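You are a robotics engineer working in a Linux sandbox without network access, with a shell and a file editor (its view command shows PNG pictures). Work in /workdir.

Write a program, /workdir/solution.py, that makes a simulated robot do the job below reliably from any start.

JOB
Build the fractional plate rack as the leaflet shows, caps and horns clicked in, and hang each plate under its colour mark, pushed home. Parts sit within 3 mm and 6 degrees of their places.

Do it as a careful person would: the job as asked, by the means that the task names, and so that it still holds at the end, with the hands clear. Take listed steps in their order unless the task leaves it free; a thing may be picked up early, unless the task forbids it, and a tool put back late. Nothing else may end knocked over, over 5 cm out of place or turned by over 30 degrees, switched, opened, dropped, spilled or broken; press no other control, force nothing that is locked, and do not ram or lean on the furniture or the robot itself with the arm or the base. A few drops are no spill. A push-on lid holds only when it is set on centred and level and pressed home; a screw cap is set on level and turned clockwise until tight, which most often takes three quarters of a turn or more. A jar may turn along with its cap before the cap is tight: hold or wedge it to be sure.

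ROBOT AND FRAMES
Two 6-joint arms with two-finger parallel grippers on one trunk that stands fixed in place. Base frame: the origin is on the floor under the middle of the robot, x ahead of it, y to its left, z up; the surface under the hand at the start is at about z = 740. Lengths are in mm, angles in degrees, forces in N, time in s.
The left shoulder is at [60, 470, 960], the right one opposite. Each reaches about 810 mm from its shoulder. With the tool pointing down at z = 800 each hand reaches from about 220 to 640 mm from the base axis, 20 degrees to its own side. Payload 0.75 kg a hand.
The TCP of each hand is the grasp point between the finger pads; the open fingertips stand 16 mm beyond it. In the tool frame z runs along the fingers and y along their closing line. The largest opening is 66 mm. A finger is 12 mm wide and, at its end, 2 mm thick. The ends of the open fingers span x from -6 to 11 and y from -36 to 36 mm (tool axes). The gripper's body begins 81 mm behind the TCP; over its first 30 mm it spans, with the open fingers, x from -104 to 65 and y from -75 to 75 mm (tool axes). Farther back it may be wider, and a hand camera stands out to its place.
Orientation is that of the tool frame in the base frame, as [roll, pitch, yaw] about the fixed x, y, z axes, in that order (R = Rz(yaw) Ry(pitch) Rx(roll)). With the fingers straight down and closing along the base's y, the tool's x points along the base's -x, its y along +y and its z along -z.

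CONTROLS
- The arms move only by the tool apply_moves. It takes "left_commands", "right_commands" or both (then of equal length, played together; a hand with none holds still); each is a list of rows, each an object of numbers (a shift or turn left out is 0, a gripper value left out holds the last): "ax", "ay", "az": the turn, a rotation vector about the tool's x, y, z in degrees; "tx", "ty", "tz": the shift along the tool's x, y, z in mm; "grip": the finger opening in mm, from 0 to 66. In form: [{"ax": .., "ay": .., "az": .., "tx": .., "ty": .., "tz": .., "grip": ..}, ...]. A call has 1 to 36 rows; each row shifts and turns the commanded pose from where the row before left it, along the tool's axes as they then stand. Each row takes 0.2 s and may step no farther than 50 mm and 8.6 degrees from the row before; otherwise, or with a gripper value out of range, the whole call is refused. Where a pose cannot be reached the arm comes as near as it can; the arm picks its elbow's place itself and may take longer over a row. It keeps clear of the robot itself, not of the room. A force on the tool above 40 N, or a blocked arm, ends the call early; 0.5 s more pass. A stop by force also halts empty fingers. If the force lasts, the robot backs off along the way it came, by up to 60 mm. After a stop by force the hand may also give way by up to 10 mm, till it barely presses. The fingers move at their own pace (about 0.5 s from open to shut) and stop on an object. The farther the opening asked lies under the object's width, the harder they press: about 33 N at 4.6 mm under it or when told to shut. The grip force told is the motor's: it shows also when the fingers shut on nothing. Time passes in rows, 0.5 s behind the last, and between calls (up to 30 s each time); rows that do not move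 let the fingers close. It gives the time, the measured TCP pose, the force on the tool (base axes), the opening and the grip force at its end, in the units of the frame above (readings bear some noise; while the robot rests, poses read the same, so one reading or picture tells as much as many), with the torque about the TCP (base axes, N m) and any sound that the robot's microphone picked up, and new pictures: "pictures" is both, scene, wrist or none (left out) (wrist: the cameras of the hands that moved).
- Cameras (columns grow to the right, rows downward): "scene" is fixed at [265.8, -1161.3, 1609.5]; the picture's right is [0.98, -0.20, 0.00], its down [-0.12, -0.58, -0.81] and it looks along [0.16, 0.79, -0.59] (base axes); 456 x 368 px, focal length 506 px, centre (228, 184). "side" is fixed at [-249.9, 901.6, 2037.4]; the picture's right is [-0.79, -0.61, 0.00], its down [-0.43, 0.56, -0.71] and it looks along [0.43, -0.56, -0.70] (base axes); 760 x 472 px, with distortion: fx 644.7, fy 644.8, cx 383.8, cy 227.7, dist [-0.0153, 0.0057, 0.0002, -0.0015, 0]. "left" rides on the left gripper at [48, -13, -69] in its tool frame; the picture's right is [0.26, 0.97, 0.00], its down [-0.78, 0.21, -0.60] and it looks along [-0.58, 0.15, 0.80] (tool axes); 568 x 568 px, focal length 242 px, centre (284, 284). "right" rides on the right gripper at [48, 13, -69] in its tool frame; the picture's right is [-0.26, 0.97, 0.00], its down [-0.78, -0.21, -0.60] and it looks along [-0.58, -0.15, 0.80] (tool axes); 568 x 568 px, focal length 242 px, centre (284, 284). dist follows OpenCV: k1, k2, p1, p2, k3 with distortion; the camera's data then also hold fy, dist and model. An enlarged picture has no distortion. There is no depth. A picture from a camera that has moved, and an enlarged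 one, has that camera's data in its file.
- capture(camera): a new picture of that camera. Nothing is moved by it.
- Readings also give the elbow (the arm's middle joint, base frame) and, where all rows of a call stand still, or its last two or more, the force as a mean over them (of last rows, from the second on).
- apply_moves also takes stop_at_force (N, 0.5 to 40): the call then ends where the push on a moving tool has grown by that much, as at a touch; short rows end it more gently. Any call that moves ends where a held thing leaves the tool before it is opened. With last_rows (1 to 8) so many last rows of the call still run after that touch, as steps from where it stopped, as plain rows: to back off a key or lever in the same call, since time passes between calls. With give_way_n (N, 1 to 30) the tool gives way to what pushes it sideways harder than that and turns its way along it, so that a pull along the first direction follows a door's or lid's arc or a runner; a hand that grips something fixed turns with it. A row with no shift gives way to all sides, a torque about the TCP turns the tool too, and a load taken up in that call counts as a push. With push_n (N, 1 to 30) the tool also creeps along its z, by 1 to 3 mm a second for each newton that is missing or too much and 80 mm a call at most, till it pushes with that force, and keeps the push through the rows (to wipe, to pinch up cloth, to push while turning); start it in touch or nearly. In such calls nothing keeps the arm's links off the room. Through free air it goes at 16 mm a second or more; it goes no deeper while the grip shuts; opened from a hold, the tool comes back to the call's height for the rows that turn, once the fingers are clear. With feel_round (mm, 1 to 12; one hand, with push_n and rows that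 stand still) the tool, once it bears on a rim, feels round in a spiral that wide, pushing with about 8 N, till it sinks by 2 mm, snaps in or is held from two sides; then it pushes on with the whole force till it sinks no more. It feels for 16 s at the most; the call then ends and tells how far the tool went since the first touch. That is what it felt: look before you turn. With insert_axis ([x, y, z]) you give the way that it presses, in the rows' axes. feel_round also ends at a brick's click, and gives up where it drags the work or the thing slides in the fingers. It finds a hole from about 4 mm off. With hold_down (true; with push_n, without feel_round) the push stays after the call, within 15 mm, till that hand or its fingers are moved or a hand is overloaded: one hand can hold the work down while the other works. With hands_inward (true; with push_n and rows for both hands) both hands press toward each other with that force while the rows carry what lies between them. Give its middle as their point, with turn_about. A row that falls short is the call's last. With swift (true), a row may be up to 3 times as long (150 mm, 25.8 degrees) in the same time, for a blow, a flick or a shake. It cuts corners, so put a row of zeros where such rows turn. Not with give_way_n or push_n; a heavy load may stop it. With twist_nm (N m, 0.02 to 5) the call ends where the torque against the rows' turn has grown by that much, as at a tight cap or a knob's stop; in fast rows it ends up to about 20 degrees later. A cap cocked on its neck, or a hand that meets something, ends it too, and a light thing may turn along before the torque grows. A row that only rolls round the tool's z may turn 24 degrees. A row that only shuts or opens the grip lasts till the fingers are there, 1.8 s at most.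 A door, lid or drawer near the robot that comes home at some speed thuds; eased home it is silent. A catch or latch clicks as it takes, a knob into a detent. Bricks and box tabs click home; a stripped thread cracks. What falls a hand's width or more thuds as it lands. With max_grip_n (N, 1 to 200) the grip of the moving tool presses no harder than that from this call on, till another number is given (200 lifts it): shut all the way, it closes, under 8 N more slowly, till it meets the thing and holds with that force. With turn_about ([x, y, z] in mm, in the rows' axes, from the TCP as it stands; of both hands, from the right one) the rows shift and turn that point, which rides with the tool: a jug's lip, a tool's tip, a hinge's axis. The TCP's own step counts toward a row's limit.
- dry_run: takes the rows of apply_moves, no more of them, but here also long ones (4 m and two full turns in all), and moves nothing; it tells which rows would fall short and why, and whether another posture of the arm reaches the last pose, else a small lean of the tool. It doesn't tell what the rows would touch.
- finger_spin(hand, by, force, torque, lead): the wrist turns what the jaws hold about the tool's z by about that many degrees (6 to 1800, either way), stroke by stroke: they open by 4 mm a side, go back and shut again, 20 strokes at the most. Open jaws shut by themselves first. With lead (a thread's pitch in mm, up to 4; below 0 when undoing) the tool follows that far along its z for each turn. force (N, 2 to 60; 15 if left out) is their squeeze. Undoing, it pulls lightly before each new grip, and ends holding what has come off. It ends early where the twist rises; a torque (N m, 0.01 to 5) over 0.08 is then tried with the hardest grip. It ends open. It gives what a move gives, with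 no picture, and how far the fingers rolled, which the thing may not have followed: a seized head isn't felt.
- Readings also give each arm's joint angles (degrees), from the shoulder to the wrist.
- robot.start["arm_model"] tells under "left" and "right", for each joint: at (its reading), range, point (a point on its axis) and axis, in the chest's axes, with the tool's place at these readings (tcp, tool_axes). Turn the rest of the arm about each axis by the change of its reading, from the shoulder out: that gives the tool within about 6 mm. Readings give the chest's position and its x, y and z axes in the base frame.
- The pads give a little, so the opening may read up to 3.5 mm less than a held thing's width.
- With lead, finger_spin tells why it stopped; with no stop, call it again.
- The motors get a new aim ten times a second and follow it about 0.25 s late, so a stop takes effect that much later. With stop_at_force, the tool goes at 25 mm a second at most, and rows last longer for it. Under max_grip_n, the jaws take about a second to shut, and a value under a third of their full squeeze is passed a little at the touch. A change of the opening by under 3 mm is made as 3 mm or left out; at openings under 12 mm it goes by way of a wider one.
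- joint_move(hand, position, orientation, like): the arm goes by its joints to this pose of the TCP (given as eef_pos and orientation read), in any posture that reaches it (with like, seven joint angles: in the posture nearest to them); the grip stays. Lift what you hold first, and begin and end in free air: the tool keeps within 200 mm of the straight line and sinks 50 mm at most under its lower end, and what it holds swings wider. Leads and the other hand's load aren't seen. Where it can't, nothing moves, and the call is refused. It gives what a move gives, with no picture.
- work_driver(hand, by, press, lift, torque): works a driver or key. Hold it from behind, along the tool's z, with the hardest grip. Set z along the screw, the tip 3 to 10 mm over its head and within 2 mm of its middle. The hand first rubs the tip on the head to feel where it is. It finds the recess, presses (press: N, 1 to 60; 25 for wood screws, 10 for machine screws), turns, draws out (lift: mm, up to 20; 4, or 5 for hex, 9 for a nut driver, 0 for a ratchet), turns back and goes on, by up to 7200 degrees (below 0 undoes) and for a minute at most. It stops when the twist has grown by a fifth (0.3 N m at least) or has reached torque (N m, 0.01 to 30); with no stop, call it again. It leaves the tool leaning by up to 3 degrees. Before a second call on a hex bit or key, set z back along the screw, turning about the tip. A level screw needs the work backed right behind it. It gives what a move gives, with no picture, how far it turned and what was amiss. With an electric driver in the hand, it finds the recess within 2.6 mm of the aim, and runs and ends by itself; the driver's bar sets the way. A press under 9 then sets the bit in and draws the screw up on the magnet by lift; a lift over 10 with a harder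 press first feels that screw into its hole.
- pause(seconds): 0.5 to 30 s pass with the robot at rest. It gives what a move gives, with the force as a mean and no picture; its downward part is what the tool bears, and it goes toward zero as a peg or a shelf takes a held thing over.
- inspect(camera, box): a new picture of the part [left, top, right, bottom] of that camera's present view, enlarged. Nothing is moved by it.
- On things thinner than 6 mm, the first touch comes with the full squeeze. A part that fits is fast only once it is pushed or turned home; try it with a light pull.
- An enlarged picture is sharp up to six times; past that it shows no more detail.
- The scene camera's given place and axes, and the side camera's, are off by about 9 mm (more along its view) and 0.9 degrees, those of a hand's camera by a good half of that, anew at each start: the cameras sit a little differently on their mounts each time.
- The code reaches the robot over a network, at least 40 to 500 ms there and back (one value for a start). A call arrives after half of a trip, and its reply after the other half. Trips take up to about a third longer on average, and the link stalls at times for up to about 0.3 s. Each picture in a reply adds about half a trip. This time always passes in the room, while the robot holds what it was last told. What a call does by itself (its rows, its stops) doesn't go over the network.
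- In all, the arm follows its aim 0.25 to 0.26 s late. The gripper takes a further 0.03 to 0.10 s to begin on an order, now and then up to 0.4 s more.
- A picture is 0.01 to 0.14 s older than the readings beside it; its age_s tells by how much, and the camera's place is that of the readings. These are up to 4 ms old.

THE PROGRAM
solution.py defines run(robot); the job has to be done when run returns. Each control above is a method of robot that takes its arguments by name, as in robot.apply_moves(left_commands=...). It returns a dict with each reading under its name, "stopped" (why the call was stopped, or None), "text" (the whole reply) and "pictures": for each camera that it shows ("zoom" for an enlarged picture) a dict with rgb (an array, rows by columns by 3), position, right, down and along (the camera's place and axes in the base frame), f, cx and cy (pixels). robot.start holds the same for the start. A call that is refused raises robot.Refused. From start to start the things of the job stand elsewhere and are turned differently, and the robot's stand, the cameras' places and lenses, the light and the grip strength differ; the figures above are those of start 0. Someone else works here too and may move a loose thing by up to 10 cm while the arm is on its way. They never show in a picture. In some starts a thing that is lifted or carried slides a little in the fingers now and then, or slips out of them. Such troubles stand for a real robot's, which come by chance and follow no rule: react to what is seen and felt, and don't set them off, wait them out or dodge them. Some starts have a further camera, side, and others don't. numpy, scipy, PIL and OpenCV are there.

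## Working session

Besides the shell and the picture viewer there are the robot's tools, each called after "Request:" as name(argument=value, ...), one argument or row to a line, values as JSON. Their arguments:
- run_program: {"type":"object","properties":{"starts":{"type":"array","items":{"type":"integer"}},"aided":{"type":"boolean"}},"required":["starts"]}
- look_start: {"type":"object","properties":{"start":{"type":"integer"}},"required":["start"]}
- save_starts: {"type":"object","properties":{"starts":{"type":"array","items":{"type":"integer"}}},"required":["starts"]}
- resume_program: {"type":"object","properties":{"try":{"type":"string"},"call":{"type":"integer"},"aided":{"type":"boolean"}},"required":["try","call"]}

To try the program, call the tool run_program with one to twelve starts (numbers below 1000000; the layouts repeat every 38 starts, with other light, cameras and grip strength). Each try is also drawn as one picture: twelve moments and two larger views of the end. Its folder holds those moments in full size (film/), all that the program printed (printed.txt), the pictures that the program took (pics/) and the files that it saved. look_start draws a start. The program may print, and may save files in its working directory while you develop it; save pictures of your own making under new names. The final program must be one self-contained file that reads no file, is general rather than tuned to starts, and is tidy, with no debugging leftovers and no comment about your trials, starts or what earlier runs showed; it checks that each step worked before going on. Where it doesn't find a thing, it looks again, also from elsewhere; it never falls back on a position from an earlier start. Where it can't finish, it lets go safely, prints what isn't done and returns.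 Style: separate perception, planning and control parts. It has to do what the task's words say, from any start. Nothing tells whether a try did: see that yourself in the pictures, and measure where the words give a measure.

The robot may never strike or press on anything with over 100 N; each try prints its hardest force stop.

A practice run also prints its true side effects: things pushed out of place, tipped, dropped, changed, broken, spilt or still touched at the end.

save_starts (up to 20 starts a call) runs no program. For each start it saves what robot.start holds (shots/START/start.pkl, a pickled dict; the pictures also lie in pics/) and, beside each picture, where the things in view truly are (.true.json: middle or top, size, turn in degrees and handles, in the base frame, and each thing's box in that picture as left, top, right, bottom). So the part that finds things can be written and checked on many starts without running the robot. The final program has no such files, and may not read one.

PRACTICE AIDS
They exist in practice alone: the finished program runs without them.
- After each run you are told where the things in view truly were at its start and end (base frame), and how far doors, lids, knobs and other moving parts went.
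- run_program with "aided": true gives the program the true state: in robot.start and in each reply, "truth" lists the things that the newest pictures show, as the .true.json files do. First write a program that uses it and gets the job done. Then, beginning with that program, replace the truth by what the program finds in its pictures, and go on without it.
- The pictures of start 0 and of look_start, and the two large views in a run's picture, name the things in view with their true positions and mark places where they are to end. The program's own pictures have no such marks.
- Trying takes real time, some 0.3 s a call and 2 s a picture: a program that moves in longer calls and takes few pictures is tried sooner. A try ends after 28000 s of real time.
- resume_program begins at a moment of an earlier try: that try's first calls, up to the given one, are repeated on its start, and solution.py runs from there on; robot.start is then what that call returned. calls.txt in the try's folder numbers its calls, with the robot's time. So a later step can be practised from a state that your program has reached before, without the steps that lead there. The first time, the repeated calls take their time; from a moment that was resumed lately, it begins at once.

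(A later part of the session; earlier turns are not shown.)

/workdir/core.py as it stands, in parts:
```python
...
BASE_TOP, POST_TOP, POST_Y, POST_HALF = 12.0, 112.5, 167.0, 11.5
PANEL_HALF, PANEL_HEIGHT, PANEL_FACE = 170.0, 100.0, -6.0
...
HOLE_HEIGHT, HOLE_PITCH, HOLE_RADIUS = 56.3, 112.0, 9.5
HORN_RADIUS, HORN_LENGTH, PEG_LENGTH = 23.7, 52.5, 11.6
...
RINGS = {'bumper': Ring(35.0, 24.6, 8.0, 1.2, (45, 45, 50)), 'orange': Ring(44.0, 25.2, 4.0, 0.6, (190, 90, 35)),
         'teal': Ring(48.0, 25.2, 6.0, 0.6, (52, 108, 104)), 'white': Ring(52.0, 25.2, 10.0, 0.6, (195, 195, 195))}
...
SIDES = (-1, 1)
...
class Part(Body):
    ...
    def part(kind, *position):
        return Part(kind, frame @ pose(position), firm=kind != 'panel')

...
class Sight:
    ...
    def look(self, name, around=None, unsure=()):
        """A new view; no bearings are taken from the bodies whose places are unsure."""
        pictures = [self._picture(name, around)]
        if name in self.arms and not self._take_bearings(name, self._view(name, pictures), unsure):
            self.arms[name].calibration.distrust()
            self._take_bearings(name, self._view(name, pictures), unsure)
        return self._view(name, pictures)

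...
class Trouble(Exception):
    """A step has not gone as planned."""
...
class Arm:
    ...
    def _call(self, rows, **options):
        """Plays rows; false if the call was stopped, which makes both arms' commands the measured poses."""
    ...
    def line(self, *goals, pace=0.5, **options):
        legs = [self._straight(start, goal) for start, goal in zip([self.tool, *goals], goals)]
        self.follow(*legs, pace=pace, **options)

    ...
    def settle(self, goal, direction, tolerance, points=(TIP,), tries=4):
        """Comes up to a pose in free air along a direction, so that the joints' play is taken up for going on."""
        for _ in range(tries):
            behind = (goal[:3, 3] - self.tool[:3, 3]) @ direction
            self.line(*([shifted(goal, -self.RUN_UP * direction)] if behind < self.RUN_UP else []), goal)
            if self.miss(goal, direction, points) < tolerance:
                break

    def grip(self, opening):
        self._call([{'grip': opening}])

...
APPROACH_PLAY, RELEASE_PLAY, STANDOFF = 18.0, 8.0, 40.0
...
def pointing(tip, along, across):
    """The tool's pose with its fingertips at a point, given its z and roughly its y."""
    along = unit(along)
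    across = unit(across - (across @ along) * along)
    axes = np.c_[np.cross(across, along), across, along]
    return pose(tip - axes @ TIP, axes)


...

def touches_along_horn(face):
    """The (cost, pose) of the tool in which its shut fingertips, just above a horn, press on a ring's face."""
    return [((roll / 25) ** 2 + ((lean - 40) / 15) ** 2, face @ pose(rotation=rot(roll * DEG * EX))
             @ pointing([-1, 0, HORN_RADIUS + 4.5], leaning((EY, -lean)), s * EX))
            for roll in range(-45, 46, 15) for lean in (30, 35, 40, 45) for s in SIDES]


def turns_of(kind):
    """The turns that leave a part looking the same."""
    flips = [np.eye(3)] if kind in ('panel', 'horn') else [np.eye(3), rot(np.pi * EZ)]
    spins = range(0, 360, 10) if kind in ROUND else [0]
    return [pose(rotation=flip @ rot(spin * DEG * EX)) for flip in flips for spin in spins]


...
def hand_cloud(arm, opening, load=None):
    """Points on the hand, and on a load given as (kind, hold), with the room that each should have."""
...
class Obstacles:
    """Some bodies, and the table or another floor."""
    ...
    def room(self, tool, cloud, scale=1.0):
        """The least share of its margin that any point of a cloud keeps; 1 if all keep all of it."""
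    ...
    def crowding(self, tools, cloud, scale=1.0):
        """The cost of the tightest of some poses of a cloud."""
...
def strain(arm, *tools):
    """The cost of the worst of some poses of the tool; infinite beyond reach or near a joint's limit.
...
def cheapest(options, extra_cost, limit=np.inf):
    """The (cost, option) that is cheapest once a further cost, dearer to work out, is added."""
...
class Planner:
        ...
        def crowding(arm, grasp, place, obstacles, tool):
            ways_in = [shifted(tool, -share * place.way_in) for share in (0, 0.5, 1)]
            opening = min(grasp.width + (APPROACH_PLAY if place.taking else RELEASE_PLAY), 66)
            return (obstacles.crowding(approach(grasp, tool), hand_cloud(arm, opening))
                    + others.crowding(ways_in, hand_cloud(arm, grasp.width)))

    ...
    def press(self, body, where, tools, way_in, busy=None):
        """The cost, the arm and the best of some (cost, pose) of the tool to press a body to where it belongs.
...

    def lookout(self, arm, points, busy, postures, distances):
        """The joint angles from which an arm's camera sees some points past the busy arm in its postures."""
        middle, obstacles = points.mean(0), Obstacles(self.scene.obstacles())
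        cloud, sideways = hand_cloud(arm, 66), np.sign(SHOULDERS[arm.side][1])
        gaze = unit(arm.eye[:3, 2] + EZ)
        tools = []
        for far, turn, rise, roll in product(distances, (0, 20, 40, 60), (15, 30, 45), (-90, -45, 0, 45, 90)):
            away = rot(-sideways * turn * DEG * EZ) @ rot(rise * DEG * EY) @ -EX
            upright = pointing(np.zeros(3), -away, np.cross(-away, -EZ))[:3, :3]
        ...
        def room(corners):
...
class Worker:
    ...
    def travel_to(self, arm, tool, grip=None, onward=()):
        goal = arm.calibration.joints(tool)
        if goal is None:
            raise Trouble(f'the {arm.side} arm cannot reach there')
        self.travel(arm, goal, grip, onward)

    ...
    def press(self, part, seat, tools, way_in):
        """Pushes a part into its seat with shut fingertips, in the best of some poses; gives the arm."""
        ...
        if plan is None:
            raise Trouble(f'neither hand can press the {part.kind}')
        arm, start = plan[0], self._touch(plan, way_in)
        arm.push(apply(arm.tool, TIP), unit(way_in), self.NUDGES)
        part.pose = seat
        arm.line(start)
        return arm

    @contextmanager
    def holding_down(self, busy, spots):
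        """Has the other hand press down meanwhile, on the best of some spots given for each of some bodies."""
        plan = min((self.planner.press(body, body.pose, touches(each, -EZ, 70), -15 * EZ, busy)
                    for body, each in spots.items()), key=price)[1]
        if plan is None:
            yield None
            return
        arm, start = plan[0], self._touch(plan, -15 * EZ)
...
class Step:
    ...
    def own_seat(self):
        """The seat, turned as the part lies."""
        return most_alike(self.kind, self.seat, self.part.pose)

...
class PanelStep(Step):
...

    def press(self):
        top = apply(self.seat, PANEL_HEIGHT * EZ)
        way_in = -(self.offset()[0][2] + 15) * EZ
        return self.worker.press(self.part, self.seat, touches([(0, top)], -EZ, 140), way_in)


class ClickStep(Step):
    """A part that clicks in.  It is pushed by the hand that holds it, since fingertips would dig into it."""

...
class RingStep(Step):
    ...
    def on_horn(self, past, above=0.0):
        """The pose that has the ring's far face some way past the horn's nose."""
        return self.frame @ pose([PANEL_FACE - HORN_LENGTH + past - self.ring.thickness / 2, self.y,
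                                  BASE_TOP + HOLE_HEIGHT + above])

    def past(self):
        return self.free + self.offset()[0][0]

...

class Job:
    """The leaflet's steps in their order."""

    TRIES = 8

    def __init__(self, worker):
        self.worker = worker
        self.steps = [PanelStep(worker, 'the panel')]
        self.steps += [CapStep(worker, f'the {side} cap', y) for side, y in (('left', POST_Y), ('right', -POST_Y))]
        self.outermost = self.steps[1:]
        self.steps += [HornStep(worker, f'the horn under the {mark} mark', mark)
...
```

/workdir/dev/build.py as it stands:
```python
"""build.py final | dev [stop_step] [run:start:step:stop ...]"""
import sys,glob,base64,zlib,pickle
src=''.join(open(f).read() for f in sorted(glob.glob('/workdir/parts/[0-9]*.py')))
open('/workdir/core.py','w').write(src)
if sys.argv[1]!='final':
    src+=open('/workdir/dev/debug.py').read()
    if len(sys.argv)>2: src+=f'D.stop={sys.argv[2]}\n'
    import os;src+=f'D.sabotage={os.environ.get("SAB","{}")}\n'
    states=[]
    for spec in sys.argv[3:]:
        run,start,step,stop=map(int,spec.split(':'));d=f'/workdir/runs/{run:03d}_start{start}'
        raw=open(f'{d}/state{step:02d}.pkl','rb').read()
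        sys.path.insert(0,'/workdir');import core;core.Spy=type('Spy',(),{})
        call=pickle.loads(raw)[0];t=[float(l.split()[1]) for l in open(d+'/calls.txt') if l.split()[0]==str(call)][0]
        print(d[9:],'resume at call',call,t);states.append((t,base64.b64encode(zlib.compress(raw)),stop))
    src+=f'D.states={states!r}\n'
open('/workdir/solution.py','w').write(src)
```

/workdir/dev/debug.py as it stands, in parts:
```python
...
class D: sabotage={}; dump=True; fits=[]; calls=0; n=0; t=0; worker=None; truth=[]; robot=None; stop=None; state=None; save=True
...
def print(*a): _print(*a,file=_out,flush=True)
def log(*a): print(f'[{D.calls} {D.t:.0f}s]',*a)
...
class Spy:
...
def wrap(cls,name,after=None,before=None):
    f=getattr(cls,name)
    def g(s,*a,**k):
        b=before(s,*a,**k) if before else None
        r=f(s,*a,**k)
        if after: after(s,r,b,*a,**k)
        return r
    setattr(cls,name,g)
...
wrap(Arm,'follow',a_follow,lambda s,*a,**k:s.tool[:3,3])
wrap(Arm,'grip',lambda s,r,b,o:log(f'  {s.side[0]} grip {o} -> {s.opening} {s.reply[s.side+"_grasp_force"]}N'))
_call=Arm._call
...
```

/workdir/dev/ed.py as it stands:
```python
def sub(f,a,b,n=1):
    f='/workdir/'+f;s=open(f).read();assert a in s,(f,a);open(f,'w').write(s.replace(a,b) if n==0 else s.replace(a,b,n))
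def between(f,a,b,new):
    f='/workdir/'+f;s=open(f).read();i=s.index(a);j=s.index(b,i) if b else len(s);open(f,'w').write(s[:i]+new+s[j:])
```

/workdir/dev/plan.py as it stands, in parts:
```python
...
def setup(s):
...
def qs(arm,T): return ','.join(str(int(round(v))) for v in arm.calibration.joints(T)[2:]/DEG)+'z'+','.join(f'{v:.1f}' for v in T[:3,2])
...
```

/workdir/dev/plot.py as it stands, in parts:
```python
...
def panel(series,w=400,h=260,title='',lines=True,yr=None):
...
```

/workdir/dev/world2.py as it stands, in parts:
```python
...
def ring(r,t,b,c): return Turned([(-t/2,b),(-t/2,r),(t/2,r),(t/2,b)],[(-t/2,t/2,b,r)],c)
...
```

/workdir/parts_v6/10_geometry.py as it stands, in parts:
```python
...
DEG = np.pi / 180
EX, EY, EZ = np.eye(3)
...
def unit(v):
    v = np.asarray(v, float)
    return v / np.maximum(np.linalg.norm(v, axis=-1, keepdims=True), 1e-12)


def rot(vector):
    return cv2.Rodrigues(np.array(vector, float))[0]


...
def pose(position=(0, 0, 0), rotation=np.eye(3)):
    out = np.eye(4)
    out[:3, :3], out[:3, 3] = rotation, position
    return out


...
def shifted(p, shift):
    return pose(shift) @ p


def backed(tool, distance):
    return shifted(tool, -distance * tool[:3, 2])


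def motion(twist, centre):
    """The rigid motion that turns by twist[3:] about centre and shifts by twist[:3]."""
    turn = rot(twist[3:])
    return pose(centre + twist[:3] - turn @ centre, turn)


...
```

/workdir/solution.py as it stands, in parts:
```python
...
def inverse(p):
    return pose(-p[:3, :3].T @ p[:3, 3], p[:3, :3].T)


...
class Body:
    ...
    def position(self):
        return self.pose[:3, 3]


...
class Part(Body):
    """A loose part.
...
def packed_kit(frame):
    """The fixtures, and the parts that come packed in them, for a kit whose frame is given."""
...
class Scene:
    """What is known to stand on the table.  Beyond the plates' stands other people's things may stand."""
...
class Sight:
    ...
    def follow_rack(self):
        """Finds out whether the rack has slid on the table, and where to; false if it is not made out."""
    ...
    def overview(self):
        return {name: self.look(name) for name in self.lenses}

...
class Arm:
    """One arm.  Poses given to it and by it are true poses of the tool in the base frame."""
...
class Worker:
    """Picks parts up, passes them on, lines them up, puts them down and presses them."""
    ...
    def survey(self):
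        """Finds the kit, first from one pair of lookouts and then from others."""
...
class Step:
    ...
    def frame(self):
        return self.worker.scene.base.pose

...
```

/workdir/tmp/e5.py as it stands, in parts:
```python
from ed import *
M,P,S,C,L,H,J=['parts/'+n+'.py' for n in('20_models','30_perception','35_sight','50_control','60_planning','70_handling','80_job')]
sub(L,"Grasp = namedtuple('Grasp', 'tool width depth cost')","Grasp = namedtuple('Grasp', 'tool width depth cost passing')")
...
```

```bash
cd /workdir; cat dev/ed.py; grep -h "grip 0 ->" runs/044_start1{15,19,21}/log.txt | sed -E 's/.*grip 0 -> //' | sort -n | uniq -c | tr '\n' ';'; echo; grep -h " grip [1-9]" runs/044_start115/log.txt | sed -E 's/.*grip //' | sort -n | uniq -c | tr '\n' ';'; cat > tmp/e1.py <<'E'
from ed import *
between('60_planning','def touches_along_horn','def turns_of','''def straddles(middle, run_up):
    """The (cost, poses) by which an open hand comes to stand astride some middle on a horn, its tips just above that.

    The near finger runs up along the horn; the hand leans back meanwhile, so that the far one clears the panel.
    """
    near_tip = np.array([-33.0, 0, HORN_RADIUS + 4.5])
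    for roll, s in product(range(-30, 31, 10), SIDES):
        upright = pointing(near_tip * EZ, -EZ, s * EX)
        leant = motion(np.r_[0, 0, 0, -30 * DEG * EY], near_tip) @ upright
        yield (roll / 25) ** 2, [middle @ pose(rotation=rot(roll * DEG * EX)) @ tool
                                 for tool in (shifted(leant, -run_up * EX), leant, upright, backed(upright, 60))]


''')
sub('60_planning','''    def lookout(self''','''    def straddle(self, part, ways):
        """The arm and the best of some (cost, poses) that take its open hand past everything but a part."""
        obstacles = Obstacles(self.scene.obstacles(part))
        options = [(cost + strain(arm, *way) + np.linalg.norm(arm.tool[:3, 3] - part.position) / 200, (arm, way))
                   for (cost, way), arm in product(ways, self.arms.values())]
        plan = cheapest(options, lambda option: obstacles.crowding(option[1], hand_cloud(option[0], 66)))[1]
        if plan is None:
            raise Trouble(f'neither hand can push the {part.kind} home')
        return plan

    def lookout(self''')
sub('70_handling','''    @contextmanager''','''    def clamp(self, part, seat, ways, width):
        """Pushes a ring home between fingers that close to the width of its stack and the panel; gives the arm.

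        With the far finger behind the panel the opening alone sets the ring's place, and nothing is leant on.
        """
        arm, (start, leant, upright, above) = self.planner.straddle(part, ways)
        inward = unit(leant[:3, 3] - start[:3, 3])
        arm.grip(66)
        self.travel_to(arm, shifted(start, -arm.RUN_UP * inward), onward=[upright, above])
        self.sight.look(arm.side)
        arm.settle(start, inward, 1.5)
        arm.line(leant, pace=0.2, touching=True)
        arm.line(upright, touching=True)
        arm.grip(width + 5, width)
        part.pose = seat
        arm.grip(min(width + APPROACH_PLAY, 66))
        arm.line(above)
        return arm

    @contextmanager''')
sub('50_control','''    def grip(self, opening):
        self._call([{'grip': opening}])''','''    def grip(self, *openings):
        self._call([{'grip': opening} for opening in openings])''')
between('80_job','''    def press(self):
        self.presses += 1''','''

class Job''','''    def press(self):
        """The hand stands a little toward the robot, so that it is the panel that its fingers meet first."""
        self.presses += 1
        width = HORN_LENGTH - self.free + self.ring.thickness - 2 * PANEL_FACE
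        middle = self.frame @ pose([-PANEL_FACE - width / 2 - 2, self.y, BASE_TOP + HOLE_HEIGHT])
        run_up = max(self.free - self.past() + width / 2 - 33, 0) + 10
        return self.worker.clamp(self.part, self.own_seat(), straddles(middle, run_up), width)
''')
sub('../dev/debug','''wrap(Arm,'grip',lambda s,r,b,o:''','''wrap(Arm,'grip',lambda s,r,b,*o:''')
E
./py tmp/e1.py; grep -n "def motion" -A6 parts/10_geometry.py; grep -n "def backed" -A4 parts/10_geometry.py; cat dev/plan.py
```

```text
def sub(f,a,b,n=1):
    f='/workdir/'+f;s=open(f).read();assert a in s,(f,a);open(f,'w').write(s.replace(a,b) if n==0 else s.replace(a,b,n))
def between(f,a,b,new):
    f='/workdir/'+f;s=open(f).read();i=s.index(a);j=s.index(b,i) if b else len(s);open(f,'w').write(s[:i]+new+s[j:])
      2 3.5 26.6N;      1 3.5 26.7N;      2 3.5 26.9N;      1 3.5 27.0N;      1 3.5 27.3N;      1 3.6 26.6N;      1 3.6 26.8N;      1 3.6 27.2N;      1 3.7 26.8N;      1 3.7 27.3N;      1 3.7 27.4N;      1 5.7 27.0N;      1 5.9 26.4N;      2 5.9 26.6N;      2 5.9 26.7N;      2 5.9 27.2N;      1 5.9 27.3N;      1 6.0 26.4N;      1 6.0 26.9N;      1 6.0 27.6N;      1 6.0 27.7N;      1 7.1 26.6N;      1 7.1 26.7N;      1 7.1 26.9N;      1 7.1 27.0N;      1 7.2 26.7N;      1 7.2 27.1N;      1 7.2 27.5N;      2 7.4 27.0N;      1 9.5 27.1N;      1 9.6 27.1N;      1 9.7 27.0N;      1 9.7 27.1N;      2 9.7 27.4N;      1 9.8 27.0N;      1 9.8 27.7N;      1 11.8 27.5N;      1 12.7 26.7N;      1 12.9 26.5N;      1 29.5 27.1N;      1 29.5 27.2N;      1 29.6 27.2N;      1 29.7 26.7N;      1 29.7 26.9N;      1 29.7 27.2N;      1 30.0 26.9N;      1 46.4 26.9N;      1 46.7 26.8N;      1 46.8 26.6N;      2 46.9 26.7N;      1 46.9 26.9N;      2 46.9 27.1N;      1 46.9 27.2N;      1 47.0 26.7N;      1 47.0 27.1N;      1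 47.1 27.4N;      1 47.2 27.5N;
      2 12.0 -> 11.4 0.0N;      2 12.0 -> 11.4 0.1N;      1 14.0 -> 13.7 0.1N;      2 14.0 -> 13.9 0.0N;      1 14.0 -> 13.9 0.1N;      2 16.0 -> 16.2 0.0N;      1 16.0 -> 16.2 0.1N;      1 18.0 -> 17.3 0.1N;      1 18.0 -> 17.7 0.0N;      1 18.0 -> 17.8 0.3N;      1 18.0 -> 18.2 1.0N;      1 20.0 -> 19.8 0.0N;      1 38.2 -> 37.8 0.0N;      1 38.2 -> 38.6 0.0N;      2 55.4 -> 55.4 0.1N;      1 55.4 -> 55.8 0.0N;61:def motion(twist, centre):
62-    """The rigid motion that turns by twist[3:] about centre and shifts by twist[:3]."""
63-    turn = rot(twist[3:])
64-    return pose(centre + twist[:3] - turn @ centre, turn)
65-
66-
67-def difference(goal, now):
57:def backed(tool, distance):
58-    return shifted(tool, -distance * tool[:3, 2])
59-
60-
61-def motion(twist, centre):
from g import *
from y0 import Y0
import time,json,glob,os
class R: pass
def setup(s):
    r=R();r.start=pickle.load(open(f'/workdir/shots/{s}/start.pkl','rb'));w=Worker(r)
    sc=Scene(pose([490,Y0[s],740]));T={}
    for f in glob.glob(f'/workdir/shots/{s}/**/*.true.json',recursive=True):
        j=json.load(open(f))
        for t in (j if isinstance(j,list) else j.get('things',j)): T[(t['name'],tuple(round(x) for x in t['centre']))]=t
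    for t in T.values():
        if 'cap' in t['name']: sc.parts.append(Part('cap',on_table(*t['centre'][:2],t['yaw']*DEG,11)))
        if 'panel' in t['name'] and t['tilt']==90: sc.parts[0].pose=on_table(*t['centre'][:2],(t['yaw']+90)*DEG,t['centre'][2]-790)
    LF=pickle.load(open('/workdir/dev/leaflets.pkl','rb'))[s];sc.bystanders.append(Body('leaflet',leaflet_solids(),LF[0]));sc.panel.pose=LF[1]
    w.scene=w.sight.scene=sc;w.planner=Planner(sc,w.arms)
    for a in w.arms.values(): a.q=w.rest_posture(a)
    return w
def qs(arm,T): return ','.join(str(int(round(v))) for v in arm.calibration.joints(T)[2:]/DEG)+'z'+','.join(f'{v:.1f}' for v in T[:3,2])
def show(t):
    if t.arm is None: return 'NONE'
    return f'{t.cost:.1f} {t.arm.side[0]} w{t.grasp.width:.0f} '+' '.join(qs(t.arm,T) for T in t.tools)
def hold(part,t):
    a=t.arm;a.q=a.calibration.joints(t.tools[0]);a.opening=t.grasp.width;part.pose=t.tools[0]@inverse((t.grasp.shut or t.grasp).tool)@t.grasp.tool@inverse(t.tools[0])@part.pose;a.take(part,t.grasp.shut or t.grasp);return a
def dry(s,upto=19,verbose=True):
    w=setup(s);pl=w.planner;job=Job(w);out=[]
    for k,st in enumerate(job.steps[:upto]):
        t0=time.time();free=[p for p in w.scene.parts if p.kind==st.kind and not p.built]
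        try: part,t=pl.picking(free,st.place)
        except Trouble as e: print(' ',s,k,'NONE',e,[(p.position.round(),(rotvec(p.pose)/DEG).round()) for p in free],flush=True);st.part=free[0];free[0].pose=st.seat;free[0].built=True;continue
        txt=show(t);a=hold(part,t);t=pl.placing(a,st.place)
        if not t.arm:
            try:
                if st.kind!='cap':
                  for _ in range(2):
                    T,t=pl.handover(a,a.twin,st.place);txt+=' HANDOVER '+qs(a,T)+f' {T[:3,3].round()} > '+show(t);a.held=None;part.pose=T@a.hold
                    a=hold(part,t);t=pl.placing(a,st.place)
                    if t.arm: break
                else:
                    p,t=pl.stopover(part,st.place,partial(pl.placing,a));txt+=f' STOPOVER {p.pose[:3,3]} '+show(t);part.pose=p.pose;t=pl.transfer(part,[place_of(part),st.place])
                txt+=' > '+show(t)
            except Trouble as e: txt+=' NONE '+str(e);t=NO_TRANSFER
        a.held=None
        st.part=part
        if t.arm and st.kind=='horn':
            a=t.arm;a.opening=47;a.q=a.calibration.joints(shifted(t.tools[-1],[-15,0,0]));part.pose=shifted(st.seat,[-15,0,0])
            c,p=min((pl.press(b,b.pose,touches(e,-EZ,70),-15*EZ,a) for b,e in st.spots().items()),key=lambda x:x[0])
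            txt+=' BRACE '+(f'{c:.1f} {(apply(p[1],TIP)-w.scene.base.position).round()} {qs(*p)} gap{arms_gap(p[0],[p[0].calibration.joints(p[1])],a,a.q,True):.0f}' if p else 'NONE')
        part.pose=st.seat;part.built=True
        if st.kind in RINGS and (st.free>44 or st.kind=="white"):
            c,p=pl.press(part,part.pose,touches_along_horn(st.on_horn(st.free-st.ring.thickness/2)),28*EX);txt+=' PRESS '+(f'{c:.1f} {p[0].side[0]} {qs(*p)}' if p else 'NONE')
        if verbose or 'NONE' in txt or 'OVER' in txt: print(' ',s,k,st.kind,txt,f'{time.time()-t0:.0f}s',flush=True)
if __name__=='__main__':
    for s in sys.argv[1:]: print('start',s,Y0[int(s)]);dry(int(s),int(os.environ.get('UPTO',19)))Traceback (most recent call last):
  File "/workdir/tmp/e1.py", line 2, in <module>
    between('60_planning','def touches_along_horn','def turns_of','''def straddles(middle, run_up):
    ~~~~~~~^^^^^^^^^^^^^^^^^^^^^^^^^^^^^^^^^^^^^^^^^^^^^^^^^^^^^^^^^^^^^^^^^^^^^^^^^^^^^^^^^^^^^^^^
        """The (cost, poses) by which an open hand comes to stand astride some middle on a horn, its tips just above that.
        ^^^^^^^^^^^^^^^^^^^^^^^^^^^^^^^^^^^^^^^^^^^^^^^^^^^^^^^^^^^^^^^^^^^^^^^^^^^^^^^^^^^^^^^^^^^^^^^^^^^^^^^^^^^^^^^^^^
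    ...<10 lines>...
    
    
    ''')
    ^^^^
  File "/workdir/dev/ed.py", line 4, in between
    f='/workdir/'+f;s=open(f).read();i=s.index(a);j=s.index(b,i) if b else len(s);open(f,'w').write(s[:i]+new+s[j:])
                      ~~~~^^^
FileNotFoundError: [Errno 2] No such file or directory: '/workdir/60_planning'
```

```bash
cd /workdir; sed -i -E "s#\('([0-9]{2}_[a-z]+)',#('parts/\1.py',#; s#'../dev/debug'#'dev/debug.py'#" tmp/e1.py; ./py tmp/e1.py; ./py - <<'E'
from ed import *
sub('dev/plan.py','''c,p=pl.press(part,part.pose,touches_along_horn(st.on_horn(st.free-st.ring.thickness/2)),28*EX);txt+=' PRESS '+(f'{c:.1f} {p[0].side[0]} {qs(*p)}' if p else 'NONE')''',
'''part.pose=st.on_horn(st.hung);got=[];w.clamp=lambda part,seat,ways,width:got.append(pl.straddle(part,ways));st.press();part.pose=st.seat;txt+=f' CLAMP {got[0][0].side[0]} '+' '.join(qs(got[0][0],T) for T in got[0][1])''')
sub('dev/plan.py','''(st.free>44 or st.kind=="white")''','True')
E
./py dev/build.py final; ./py - <<'E'
from plan import *
for s in (0,10):
    w=setup(s);job=Job(w);pl=w.planner
    for k,st in enumerate(job.steps):
        part=st.part=[p for p in w.scene.parts if p.kind==st.kind and not p.built][0]
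        if st.kind in RINGS:
            part.pose=st.on_horn(st.hung);got=[];w.clamp=lambda part,seat,ways,width:got.append(pl.straddle(part,ways));t0=time.time()
            try:
                st.press();a,way=got[0];print(s,k,st.kind,a.side[0],*[qs(a,T) for T in way],round(strain(a,*way),1),[round(Obstacles(w.scene.obstacles(part)).room(T,hand_cloud(a,66)),2) for T in way],f'{time.time()-t0:.1f}s')
            except Trouble as e: print(s,k,e)
        part.pose=st.seat;part.built=True
E
```

```text
0 6 bumper r 85,-26,30,-12z0.5,0.3,-0.8 80,-23,31,-17z0.5,0.3,-0.8 47,16,67,-53z0.0,0.3,-0.9 49,16,72,-53z0.0,0.3,-0.9 0.8 [1.0, 1.0, 1.0, 1.0] 0.0s
0 7 bumper r 100,-31,31,-17z0.5,0.2,-0.9 96,-28,32,-22z0.5,0.2,-0.9 68,9,65,-57z0.0,0.2,-1.0 65,9,73,-57z0.0,0.2,-1.0 0.2 [1.0, 1.0, 1.0, 1.0] 0.0s
0 8 bumper r 113,-37,32,-22z0.5,0.0,-0.9 108,-35,33,-26z0.5,0.0,-0.9 81,0,65,-60z0.0,0.0,-1.0 76,0,75,-60z0.0,0.0,-1.0 0.2 [1.0, 1.0, 1.0, 1.0] 0.0s
0 9 orange r 85,-26,30,-12z0.5,0.3,-0.8 80,-23,31,-17z0.5,0.3,-0.8 48,16,66,-53z0.0,0.3,-0.9 50,16,72,-53z0.0,0.3,-0.9 0.8 [1.0, 1.0, 1.0, 1.0] 0.0s
0 10 orange r 85,-26,30,-12z0.5,0.3,-0.8 81,-24,31,-16z0.5,0.3,-0.8 49,16,66,-53z0.0,0.3,-0.9 51,16,71,-53z0.0,0.3,-0.9 0.7 [1.0, 1.0, 1.0, 1.0] 0.0s
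0 11 orange r 85,-26,30,-12z0.5,0.3,-0.8 81,-24,31,-16z0.5,0.3,-0.8 50,16,65,-53z0.0,0.3,-0.9 52,16,71,-53z0.0,0.3,-0.9 0.6 [1.0, 1.0, 1.0, 1.0] 0.0s
0 12 orange r 85,-26,30,-12z0.5,0.3,-0.8 81,-24,31,-15z0.5,0.3,-0.8 51,16,65,-53z0.0,0.3,-0.9 52,16,70,-53z0.0,0.3,-0.9 0.6 [1.0, 1.0, 1.0, 1.0] 0.0s
0 13 teal r 100,-31,31,-17z0.5,0.2,-0.9 96,-28,32,-21z0.5,0.2,-0.9 69,9,65,-57z0.0,0.2,-1.0 66,9,73,-57z0.0,0.2,-1.0 0.2 [1.0, 1.0, 1.0, 1.0] 0.0s
0 14 teal r 100,-31,31,-17z0.5,0.2,-0.9 97,-29,32,-20z0.5,0.2,-0.9 70,9,64,-57z0.0,0.2,-1.0 67,9,72,-56z0.0,0.2,-1.0 0.2 [1.0, 1.0, 1.0, 1.0] 0.0s
0 15 teal r 100,-31,31,-17z0.5,0.2,-0.9 98,-29,32,-20z0.5,0.2,-0.9 71,9,64,-57z0.0,0.2,-1.0 68,9,72,-56z0.0,0.2,-1.0 0.2 [1.0, 1.0, 1.0, 1.0] 0.0s
0 16 teal r 92,-34,44,-18z0.5,0.0,-0.9 89,-33,45,-20z0.5,0.0,-0.9 61,0,75,-49z0.0,0.0,-1.0 54,0,84,-49z0.0,0.0,-1.0 0.3 [1.0, 1.0, 1.0, 1.0] 0.0s
0 17 white r 113,-37,32,-22z0.5,0.0,-0.9 109,-35,33,-25z0.5,0.0,-0.9 83,0,65,-60z0.0,0.0,-1.0 78,0,74,-60z0.0,0.0,-1.0 0.2 [1.0, 1.0, 1.0, 1.0] 0.0s
0 18 white r 113,-37,32,-22z0.5,0.0,-0.9 110,-36,33,-24z0.5,0.0,-0.9 84,0,64,-60z0.0,0.0,-1.0 79,0,73,-60z0.0,0.0,-1.0 0.2 [1.0, 1.0, 1.0, 1.0] 0.0s
10 6 bumper l 96,34,42,18z0.5,0.0,-0.9 92,33,42,22z0.5,0.0,-0.9 63,0,74,52z0.0,0.0,-1.0 56,0,83,52z0.0,0.0,-1.0 0.2 [1.0, 1.0, 1.0, 1.0] 0.0s
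10 7 bumper l 90,27,27,12z0.5,-0.3,-0.8 85,23,28,18z0.5,-0.3,-0.8 55,-17,64,56z0.0,-0.3,-0.9 56,-17,69,56z0.0,-0.3,-0.9 0.5 [1.0, 1.0, 1.0, 1.0] 0.0s
10 8 bumper r 92,-30,36,-16z0.5,0.2,-0.9 88,-28,36,-20z0.5,0.2,-0.9 58,8,70,-53z0.0,0.2,-1.0 55,8,77,-53z0.0,0.2,-1.0 0.3 [1.0, 1.0, 1.0, 1.0] 0.0s
10 9 orange l 96,34,42,18z0.5,0.0,-0.9 92,33,42,22z0.5,0.0,-0.9 63,0,74,52z0.0,0.0,-1.0 57,0,83,52z0.0,0.0,-1.0 0.2 [1.0, 1.0, 1.0, 1.0] 0.0s
10 10 orange l 96,34,42,18z0.5,0.0,-0.9 93,33,42,21z0.5,0.0,-0.9 64,0,73,52z0.0,0.0,-1.0 58,0,82,52z0.0,0.0,-1.0 0.2 [1.0, 1.0, 1.0, 1.0] 0.0s
10 11 orange l 96,34,42,18z0.5,0.0,-0.9 93,33,42,21z0.5,0.0,-0.9 65,0,73,52z0.0,0.0,-1.0 59,0,82,52z0.0,0.0,-1.0 0.1 [1.0, 1.0, 1.0, 1.0] 0.0s
10 12 orange l 96,34,42,18z0.5,0.0,-0.9 93,33,42,21z0.5,0.0,-0.9 65,0,73,51z0.0,0.0,-1.0 59,0,82,51z0.0,0.0,-1.0 0.1 [1.0, 1.0, 1.0, 1.0] 0.0s
10 13 teal l 90,27,27,12z0.5,-0.3,-0.8 86,24,28,17z0.5,-0.3,-0.8 56,-17,63,56z0.0,-0.3,-0.9 57,-17,69,56z0.0,-0.3,-0.9 0.5 [1.0, 1.0, 1.0, 1.0] 0.0s
10 14 teal l 90,27,27,12z0.5,-0.3,-0.8 86,24,28,16z0.5,-0.3,-0.8 58,-17,62,56z0.0,-0.3,-0.9 59,-17,68,55z0.0,-0.3,-0.9 0.5 [1.0, 1.0, 1.0, 1.0] 0.0s
10 15 teal l 90,27,27,12z0.5,-0.3,-0.8 87,25,28,16z0.5,-0.3,-0.8 59,-17,62,55z0.0,-0.3,-0.9 60,-17,68,55z0.0,-0.3,-0.9 0.5 [1.0, 1.0, 1.0, 1.0] 0.0s
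10 16 teal l 90,27,27,12z0.5,-0.3,-0.8 88,25,28,15z0.5,-0.3,-0.8 60,-17,61,55z0.0,-0.3,-0.9 61,-17,67,55z0.0,-0.3,-0.9 0.5 [1.0, 1.0, 1.0, 1.0] 0.0s
10 17 white r 92,-30,36,-16z0.5,0.2,-0.9 89,-28,36,-19z0.5,0.2,-0.9 60,8,69,-53z0.0,0.2,-1.0 57,8,76,-53z0.0,0.2,-1.0 0.2 [1.0, 1.0, 1.0, 1.0] 0.0s
10 18 white r 92,-30,36,-16z0.5,0.2,-0.9 90,-29,36,-18z0.5,0.2,-0.9 61,8,68,-53z0.0,0.2,-1.0 59,8,75,-52z0.0,0.2,-1.0 0.1 [1.0, 1.0, 1.0, 1.0] 0.0s
```

```bash
cd /workdir; cat > tmp/probe4.py <<'E'

def run(robot):
    spy=Spy(robot);Spy.Refused=robot.Refused;D.dump=False
    pics={c:robot.capture(camera=c)['pictures'][c] for c in ('left','right','scene','side')}
    spy.start=dict(robot.start,pictures=pics)
    w=Worker(spy);a=w.arms['right'];a.line(shifted(a.tool,-45*EX),touching=True);a.line(shifted(a.tool,np.array([-20,0,90])),touching=True)
    w.survey();job=Job(w);w.scene.parts+=[Part('cap',np.eye(4)),Part('cap',np.eye(4))]
    for st in job.steps[:14]:
        st.part=min([p for p in w.scene.parts if p.kind==st.kind and not p.built],key=lambda p:p.position[0]+(p.position[1]>330)*1000*(p.kind=='teal'));st.part.pose=st.seat;st.part.built=st.part.firm=True
    for _ in range(2): w.sight.overview()
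    w.sight.follow_rack()
    def state():
        r=robot.capture(camera='scene')
        return {k:np.array([t['centre'] for t in r['truth'] if k in t['name'] and t['centre'][0]<520 and t['centre'][1]<150]) for k in ('panel','bumper','teal')}
    first=s0=state();clamp=w.clamp;grip=Arm.grip;rng=np.random.default_rng(0)
    for squeeze,count in ((0,4),):
        for k in range(count):
            st.press();s=state();log('full',k,s['teal'],s['bumper'][:,0])
    ways=[];w.clamp=lambda part,seat,wy,width:ways.append((w.planner.straddle(part,wy),width));st.press();(a,(start,leant,upright,above)),width=ways[0]
    a.grip(width+18);a.line(upright)
    for squeeze,count in ((0,40),(1,25),(2,25),(4,15)):
        events=[]
        for k in range(count):
            a.line(shifted(upright,rng.uniform(-1.5,1.5,3)+1*EZ),touching=True)
            a.grip(width+5,width-squeeze);got=(a.opening,a.reply[a.side+'_grasp_force']);a.grip(width+18)
            s=state();ch=max(abs(s[j]-s0[j]).max() if s[j].shape==s0[j].shape else 99 for j in s);s0=s
            log('CYCLE',squeeze,k,got,ch,s['teal'])
            if ch>1.5: events.append((k,ch))
            if abs(s['panel']-first['panel']).max()>3 or s['teal'].shape!=(1,3): _print('big event',squeeze,k,events);return
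        _print(squeeze,count,'events',events)
E
./py dev/build.py dev; cat tmp/probe4.py >> solution.py
```

```text
(no output)
```

Request:
resume_program(
  try="046_start250",
  call=479,
  aided=true,
)

```text
start 250: the program crashed; ended at 956 s after 34 calls; force stops 0; side effects: none; picture: runs/054_start250/film.png
truly, at the start (base frame, mm): plywood back panel middle [595.0, -20.0, 796.0], turned -90.0 degrees; rubber bumper middle [415.0, -412.0, 779.0], turned -90.0 degrees; orange eighth-kilo plate middle [415.0, 243.0, 788.0], turned -90.0 degrees; orange eighth-kilo plate middle [487.0, 243.0, 788.0], turned -90.0 degrees; orange eighth-kilo plate middle [451.0, 363.0, 788.0], turned -90.0 degrees; orange eighth-kilo plate middle [523.0, 363.0, 788.0], turned -90.0 degrees; rubber bumper middle [451.0, -412.0, 779.0], turned -90.0 degrees; teal quarter-kilo plate middle [451.0, 242.0, 792.0], turned -90.0 degrees; teal quarter-kilo plate middle [559.0, 242.0, 792.0], turned -90.0 degrees; teal quarter-kilo plate middle [415.0, 362.0, 792.0], turned -90.0 degrees; teal quarter-kilo plate middle [559.0, 362.0, 792.0], turned -90.0 degrees; rubber bumper middle [487.0, -411.0, 779.0], turned -90.0 degrees; white half-kilo plate middle [523.0, 242.0, 796.0], turned -90.0 degrees; white half-kilo plate middle [487.0, 362.0, 796.0], turned -90.0 degrees; channel cap middle [337.0, 3.0, 747.0], turned 16.0 degrees; channel cap middle [567.0, -545.0, 747.0], turned -80.0 degrees
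truly, at the end (base frame, mm): plywood back panel middle [490.0, -20.0, 802.0], turned -90.0 degrees; rubber bumper middle [480.0, 92.0, 807.0], turned -89.0 degrees; orange eighth-kilo plate middle [474.0, 92.0, 806.0], turned -90.0 degrees; orange eighth-kilo plate middle [470.0, 92.0, 806.0], turned -90.0 degrees; orange eighth-kilo plate middle [466.0, 92.0, 806.0], turned -90.0 degrees; orange eighth-kilo plate middle [462.0, 92.0, 806.0], turned -90.0 degrees; rubber bumper middle [480.0, -21.0, 807.0], turned -90.0 degrees; teal quarter-kilo plate middle [472.0, -21.0, 806.0], turned -90.0 degrees; teal quarter-kilo plate middle [559.0, 242.0, 792.0], turned -90.0 degrees; teal quarter-kilo plate middle [415.0, 362.0, 792.0], turned -90.0 degrees; teal quarter-kilo plate middle [559.0, 362.0, 792.0], turned -90.0 degrees; rubber bumper middle [480.0, -132.0, 807.0], turned -90.0 degrees; white half-kilo plate middle [523.0, 242.0, 796.0], turned -90.0 degrees; white half-kilo plate middle [487.0, 362.0, 796.0], turned -90.0 degrees; channel cap middle [490.0, 147.0, 850.0], turned -90.0 degrees; channel cap middle [490.0, -187.0, 850.0], turned 90.0 degrees
Traceback (most recent call last):
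  File "solution.py", line 2820, in run
    w.survey();job=Job(w);w.scene.parts+=[Part('cap',np.eye(4)),Part('cap',np.eye(4))]
    ~~~~~~~~^^
  File "solution.py", line 1947, in survey
    raise Trouble('the kit is nowhere to be seen')
core.Trouble: the kit is nowhere to be seen
```

```bash
cd /workdir; dev/lg 54 0 45 | cut -c1-150; grep CYCLE runs/054*/log.txt | sed -E 's/.*CYCLE //; s/\[\[.*//' | tr '\n' ';' | tr -d ' ' | cut -c1-2500
```

```text
1 r touch 40 err [5.7 -2.2 -5. -0.3 0.2 -0.5] F[5.2 11.5 -4.] g0.0
2 r touch 85 err [5.2 -3.8 -6.5 -0.5 0.1 -0.4] F[1.1 -0.1 -6.1] g0.0
3 l move 189 err [1.3 2.1 -3.6 1. 0.3 0.6] F[-5.5 6.4 -4.4] g66.1
5 eye left 0.87 [1.8 -1.5 -3.6 0.3 -0. -0.3]
6 r move 283 err [2.4 -2.9 -1.2 0.2 -0.1 -0.6] F[5.5 5.9 1.6] g65.8
8 eye right 0.8 [-8.9 -0.5 12.3 -0. 0.1 -0.]
12 kit False
13 l move 189 err [0.2 -0.4 1. -0.5 -0.5 0.3] F[7.2 -2.4 3.9] g66.1
14 r move 184 err [-0.1 1. -1.8 0.7 0.1 0.2] F[6.8 0.6 3.1] g65.8
18 kit False
19 l move 190 err [-1. 1.9 -4.9 0.2 0.8 -0.2] F[-9.7 4.8 -3.7] g66.1
20 r move 193 err [0.8 -1.3 -4.4 0.1 1. -0.3] F[-9. -4.5 -3.] g65.8
24 kit False
25 l move 249 err [0.4 -0.7 0.3 0.2 -0.4 0.1] F[5.8 -8.2 3.5] g66.1
26 r move 248 err [1.2 0.3 1.8 0. -0.4 -0.] F[6.7 7. 1.3] g65.8
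30 kit False
```

```bash
cd /workdir; grep -n "def match_kit" -A22 parts/30_perception.py; ./py - <<'E'
from ed import *
between('tmp/probe4.py',"    w.survey();job","    for _ in range(2): w.sight.overview()","""    w.scene=Scene(pose([490,-20,740]));job=Job(w);w.scene.parts+=[Part('cap',np.eye(4)),Part('cap',np.eye(4))]
    for st in job.steps[:14]:
        st.part=min([p for p in w.scene.parts if p.kind==st.kind and not p.built],key=lambda p:p.position[0]+(p.position[1]>330)*1000*(p.kind=='teal'));st.part.pose=st.seat;st.part.built=st.part.firm=True
    now=[(p.kind,inverse(w.scene.frame)@p.pose) for p in w.scene.parts];packed=packed_kit;G=packed_kit.__globals__
    G['packed_kit']=lambda frame:(packed(frame)[0],[Part(k,frame@T,firm=True) for k,T in now]);G['kit_guesses']=lambda views:[pose([490,-20,740])]
    old=w.scene.parts;w.scene=None;w.survey()
    for s_ in job.steps[:14]: s_.part=w.scene.parts[old.index(s_.part)];s_.part.built=True
""")
E
./py dev/build.py dev; cat tmp/probe4.py >> solution.py
```

```text
369:def match_kit(views, frame):
370-    """Refines a guess of the kit's frame; also tells how well the kit then fits the pictures."""
371-    for unknown in (spread([20, 20, 0], [0, 0, 4]), spread([8, 8, 0], [0, 0, 1.5])):
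372-        fixtures, parts = packed_kit(frame)
373-        twist, _, quality = slide_of(views, fixtures + [part for part in parts if part.kind != 'panel'], frame, unknown)
374-        frame = moved(frame, twist)
375-    return frame, quality
```

Request:
resume_program(
  try="046_start250",
  call=479,
  aided=true,
)

```text
start 250: the program ran to its end; ended at 1406 s after 492 calls; force stops 0; side effects: none; picture: runs/055_start250/film.png
truly, at the start (base frame, mm): plywood back panel middle [595.0, -20.0, 796.0], turned -90.0 degrees; rubber bumper middle [415.0, -412.0, 779.0], turned -90.0 degrees; orange eighth-kilo plate middle [415.0, 243.0, 788.0], turned -90.0 degrees; orange eighth-kilo plate middle [487.0, 243.0, 788.0], turned -90.0 degrees; orange eighth-kilo plate middle [451.0, 363.0, 788.0], turned -90.0 degrees; orange eighth-kilo plate middle [523.0, 363.0, 788.0], turned -90.0 degrees; rubber bumper middle [451.0, -412.0, 779.0], turned -90.0 degrees; teal quarter-kilo plate middle [451.0, 242.0, 792.0], turned -90.0 degrees; teal quarter-kilo plate middle [559.0, 242.0, 792.0], turned -90.0 degrees; teal quarter-kilo plate middle [415.0, 362.0, 792.0], turned -90.0 degrees; teal quarter-kilo plate middle [559.0, 362.0, 792.0], turned -90.0 degrees; rubber bumper middle [487.0, -411.0, 779.0], turned -90.0 degrees; white half-kilo plate middle [523.0, 242.0, 796.0], turned -90.0 degrees; white half-kilo plate middle [487.0, 362.0, 796.0], turned -90.0 degrees; channel cap middle [337.0, 3.0, 747.0], turned 16.0 degrees; channel cap middle [567.0, -545.0, 747.0], turned -80.0 degrees
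truly, at the end (base frame, mm): plywood back panel middle [490.0, -21.0, 802.0], turned -90.0 degrees; rubber bumper middle [480.0, 91.0, 807.0], turned -89.0 degrees; orange eighth-kilo plate middle [473.0, 91.0, 806.0], turned -90.0 degrees; orange eighth-kilo plate middle [469.0, 91.0, 806.0], turned -90.0 degrees; orange eighth-kilo plate middle [465.0, 91.0, 806.0], turned -90.0 degrees; orange eighth-kilo plate middle [461.0, 91.0, 806.0], turned -90.0 degrees; rubber bumper middle [480.0, -21.0, 807.0], turned -90.0 degrees; teal quarter-kilo plate middle [473.0, -21.0, 806.0], turned -90.0 degrees; teal quarter-kilo plate middle [559.0, 242.0, 792.0], turned -90.0 degrees; teal quarter-kilo plate middle [415.0, 362.0, 792.0], turned -90.0 degrees; teal quarter-kilo plate middle [559.0, 362.0, 792.0], turned -90.0 degrees; rubber bumper middle [479.0, -133.0, 807.0], turned -90.0 degrees; white half-kilo plate middle [523.0, 242.0, 796.0], turned -90.0 degrees; white half-kilo plate middle [487.0, 362.0, 796.0], turned -90.0 degrees; channel cap middle [490.0, 147.0, 850.0], turned -90.0 degrees; channel cap middle [490.0, -187.0, 850.0], turned 90.0 degrees
0 40 events [(0, 99)]
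1 25 events []
2 25 events []
4 15 events []
```

```bash
cd /workdir; dev/lg 55 0 50 | cut -c1-150; grep CYCLE runs/055*/log.txt | sed -E 's/.*CYCLE //; s/\[\[.*//' | tr -d ' ' | sed -E 's/^([0-9])[0-9]+/\1/' | tr '\n' ';'  | cut -c1-2500
```

```text
1 r touch 39 err [5.9 -2.1 -4.8 -0.5 0.2 -0.4] F[5.2 11.5 -4.] g0.0
2 r touch 85 err [5.4 -3.4 -6.4 -0.4 0.1 -0.4] F[1.1 -0.2 -6.1] g0.0
3 l move 189 err [1.3 2.1 -3.6 1. 0.3 0.6] F[-5.5 6.4 -4.4] g66.1
5 eye left 0.87 [1.8 -1.5 -3.5 0.3 -0. -0.4]
6 r move 284 err [2.9 -2.9 -0.4 0.4 -0.1 -0.3] F[5.5 4.8 2.2] g65.8
8 eye right 0.79 [-8.9 -0.5 12.2 -0. 0.1 -0.]
12 kit (array([481.6, -20.8, 740.]), array([0. , 0. , 0.2]))
22 rack q0.68 sure 1.1 d[-0.1 -0.2 0. 0. 0. 0.] at [0. 0. 0.] [0. 0. 0.] 
23 r grip (66,) -> 65.8 0.0N
24 r move 307 err [2. -3.5 -3.7 -1. 0.4 -0.6] F[-10.3 -15.5 6.4] g65.8
26 r move 9 err [0.7 -0.1 -1.6 -0. -0.1 0.2] F[-7.1 -8.8 1.3] g65.8
27 r move 1 err [0.5 0.4 -1.3 0.2 0.1 -0.1] F[-6.5 -7.6 0.9] g65.8
28 r touch 9 err [-0.6 1.2 -0.6 0.2 -0.1 0.] F[-8.1 -8.5 1.8] g65.8
29 r touch 22 err [0.1 -1.4 -4.1 -0.3 0.3 -0.2] F[-11.9 -10. 1.2] g65.8
30 r grip (31.0, 26.0) -> 26.1 1.0N
31 r grip (44.0,) -> 44.1 0.0N
32 r move 60 err [2.6 -1.4 -4.4 -0.3 0.6 -0.1] F[11.3 10.1 -0.7] g44.1
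32 full 0 [[473. -20. 806.]] [480. 480. 480.]
33 r grip (66,) -> 66.1 0.0N
34 r move 54 err [-0.2 -1.1 -1.4 -0.2 0.1 -0.1] F[7.4 9.3 -3.3] g66.1
36 r move 8 err [0.8 -1.9 -1. -0.2 0.1 -0.2] F[-6.6 -7.4 1.3] g66.1
37 r move 2 err [-0.5 0.1 -0.5 0.1 -0. -0.1] F[-5.7 -7.7 0.9] g66.1
38 r touch 9 err [-1.1 0. -0. 0.2 0.1 0.1] F[-6.4 -8.3 0.4] g66.1
39 r touch 22 err [-0.3 -1.6 -3.3 -0.1 0.2 -0.] F[-12.2 -10.5 0.4] g66.1
40 r grip (31.0, 26.0) -> 26.4 1.0N
41 r grip (44.0,) -> 44.4 0.0N
42 r move 60 err [-0.4 -1.4 -4. -0.2 0.6 0.] F[10.4 9.8 -1.4] g44.4
42 full 1 [[473. -20. 806.]] [480. 480. 480.]
43 r grip (66,) -> 66.1 0.1N
44 r move 52 err [0.5 -2.4 -1.4 -0.3 0.1 -0.2] F[7.8 9.2 -2.6] g66.1
46 r move 6 err [-0.4 -1.4 -0.7 0.1 -0. -0.1] F[-6.2 -7.7 1.8] g66.1
47 r move 1 err [0.2 -0.3 -0.7 -0.3 -0. -0.1] F[-5.7 -8.1 1.6] g66.1
48 r touch 9 err [-0.9 0.4 0.3 -0.2 -0.1 0.1] F[-5.8 -6.3 2.2] g66.1
49 r touch 22 err [-1.3 -0.8 -3.7 -0.2 0.6 0.2] F[-12. -10.1 0.3] g66.1
50 r grip (31.0, 26.0) -> 26.4 1.0N
0(26.4,0.1)99;0(26.4,0.6)0.0;0(26.1,1.8)0.0;0(26.7,2.0)0.0;0(26.1,1.1)0.0;0(26.4,0.3)0.0;0(26.4,0.2)0.0;0(26.7,0.5)0.0;0(26.4,0.1)0.0;0(27.0,0.9)0.0;0(26.1,1.2)0.0;0(26.7,0.9)0.0;0(26.1,1.8)0.0;0(26.1,0.1)0.0;0(26.4,0.1)0.0;0(26.7,1.0)0.0;0(26.1,1.8)0.0;0(26.4,0.6)0.0;0(26.4,0.0)0.0;0(26.7,1.1)0.0;0(26.1,0.9)0.0;0(26.4,0.3)0.0;0(26.7,0.9)0.0;0(26.1,1.4)0.0;0(26.4,0.5)0.0;0(26.4,1.0)0.0;0(26.7,1.3)0.0;0(26.1,1.1)0.0;0(26.4,0.6)0.0;0(26.7,0.7)0.0;0(26.1,1.2)0.0;0(26.4,1.2)0.0;0(26.4,2.0)0.0;0(26.4,0.1)0.0;0(26.1,1.4)0.0;0(26.4,1.0)0.0;0(26.7,1.3)0.0;0(26.1,1.1)0.0;0(26.4,0.2)0.0;0(26.7,1.1)0.0;1(26.1,4.0)0.0;1(26.1,2.7)0.0;1(26.1,2.6)0.0;1(26.1,2.9)0.0;1(26.1,2.6)0.0;1(26.1,2.7)0.0;1(26.1,2.8)0.0;1(26.1,3.0)0.0;1(26.1,2.7)0.0;1(26.1,2.3)1.0;1(26.1,2.6)0.0;1(26.1,3.0)0.0;1(26.1,2.5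)0.0;1(26.1,3.7)0.0;1(26.1,2.6)0.0;1(26.1,2.4)1.0;1(26.1,3.3)0.0;1(26.1,2.6)0.0;1(26.1,2.3)1.0;1(26.1,2.9)0.0;1(26.1,2.6)0.0;1(26.1,1.8)0.0;1(26.1,2.7)0.0;1(26.1,3.2)0.0;1(26.1,3.6)0.0;2(26.1,5.6)0.0;2(26.1,5.6)0.0;2(26.1,4.5)1.0;2(26.1,5.4)0.0;2(26.1,5.2)0.0;2(26.1,5.5)0.0;2(26.1,5.2)0.0;2(26.1,5.3)0.0;2(26.1,5.1)0.0;2(26.1,5.0)0.0;2(26.1,5.8)0.0;2(26.1,6.1)0.0;2(26.1,6.1)0.0;2(26.1,5.1)0.0;2(26.1,4.8)1.0;2(26.1,5.6)1.0;2(26.1,4.9)0.0;2(26.1,5.6)0.0;2(26.1,5.4)0.0;2(26.1,5.1)1.0;2(26.1,6.3)0.0;2(26.1,5.7)1.0;2(26.1,5.5)0.0;2(26.1,5.3)0.0;2(26.1,5.2)0.0;4(26.1,10.5)0.0;4(26.1,11.3)0.0;4(26.1,11.1)1.0;4(26.1,10.5)1.0;4(26.1,10.6)1.0;4(26.1,11.2)1.0;4(26.1,11.0)0.0;4(26.1,11.0)0.0;4(26.1,10.7)0.0;4(26.1,11.4)0.0;4(26.1,11.2)0.0;4(26.1,10.7)0.0;4(26.1,10.9)0.0;4(26.1,10.8)0.0;4(26.1,10.9)0.0;
```

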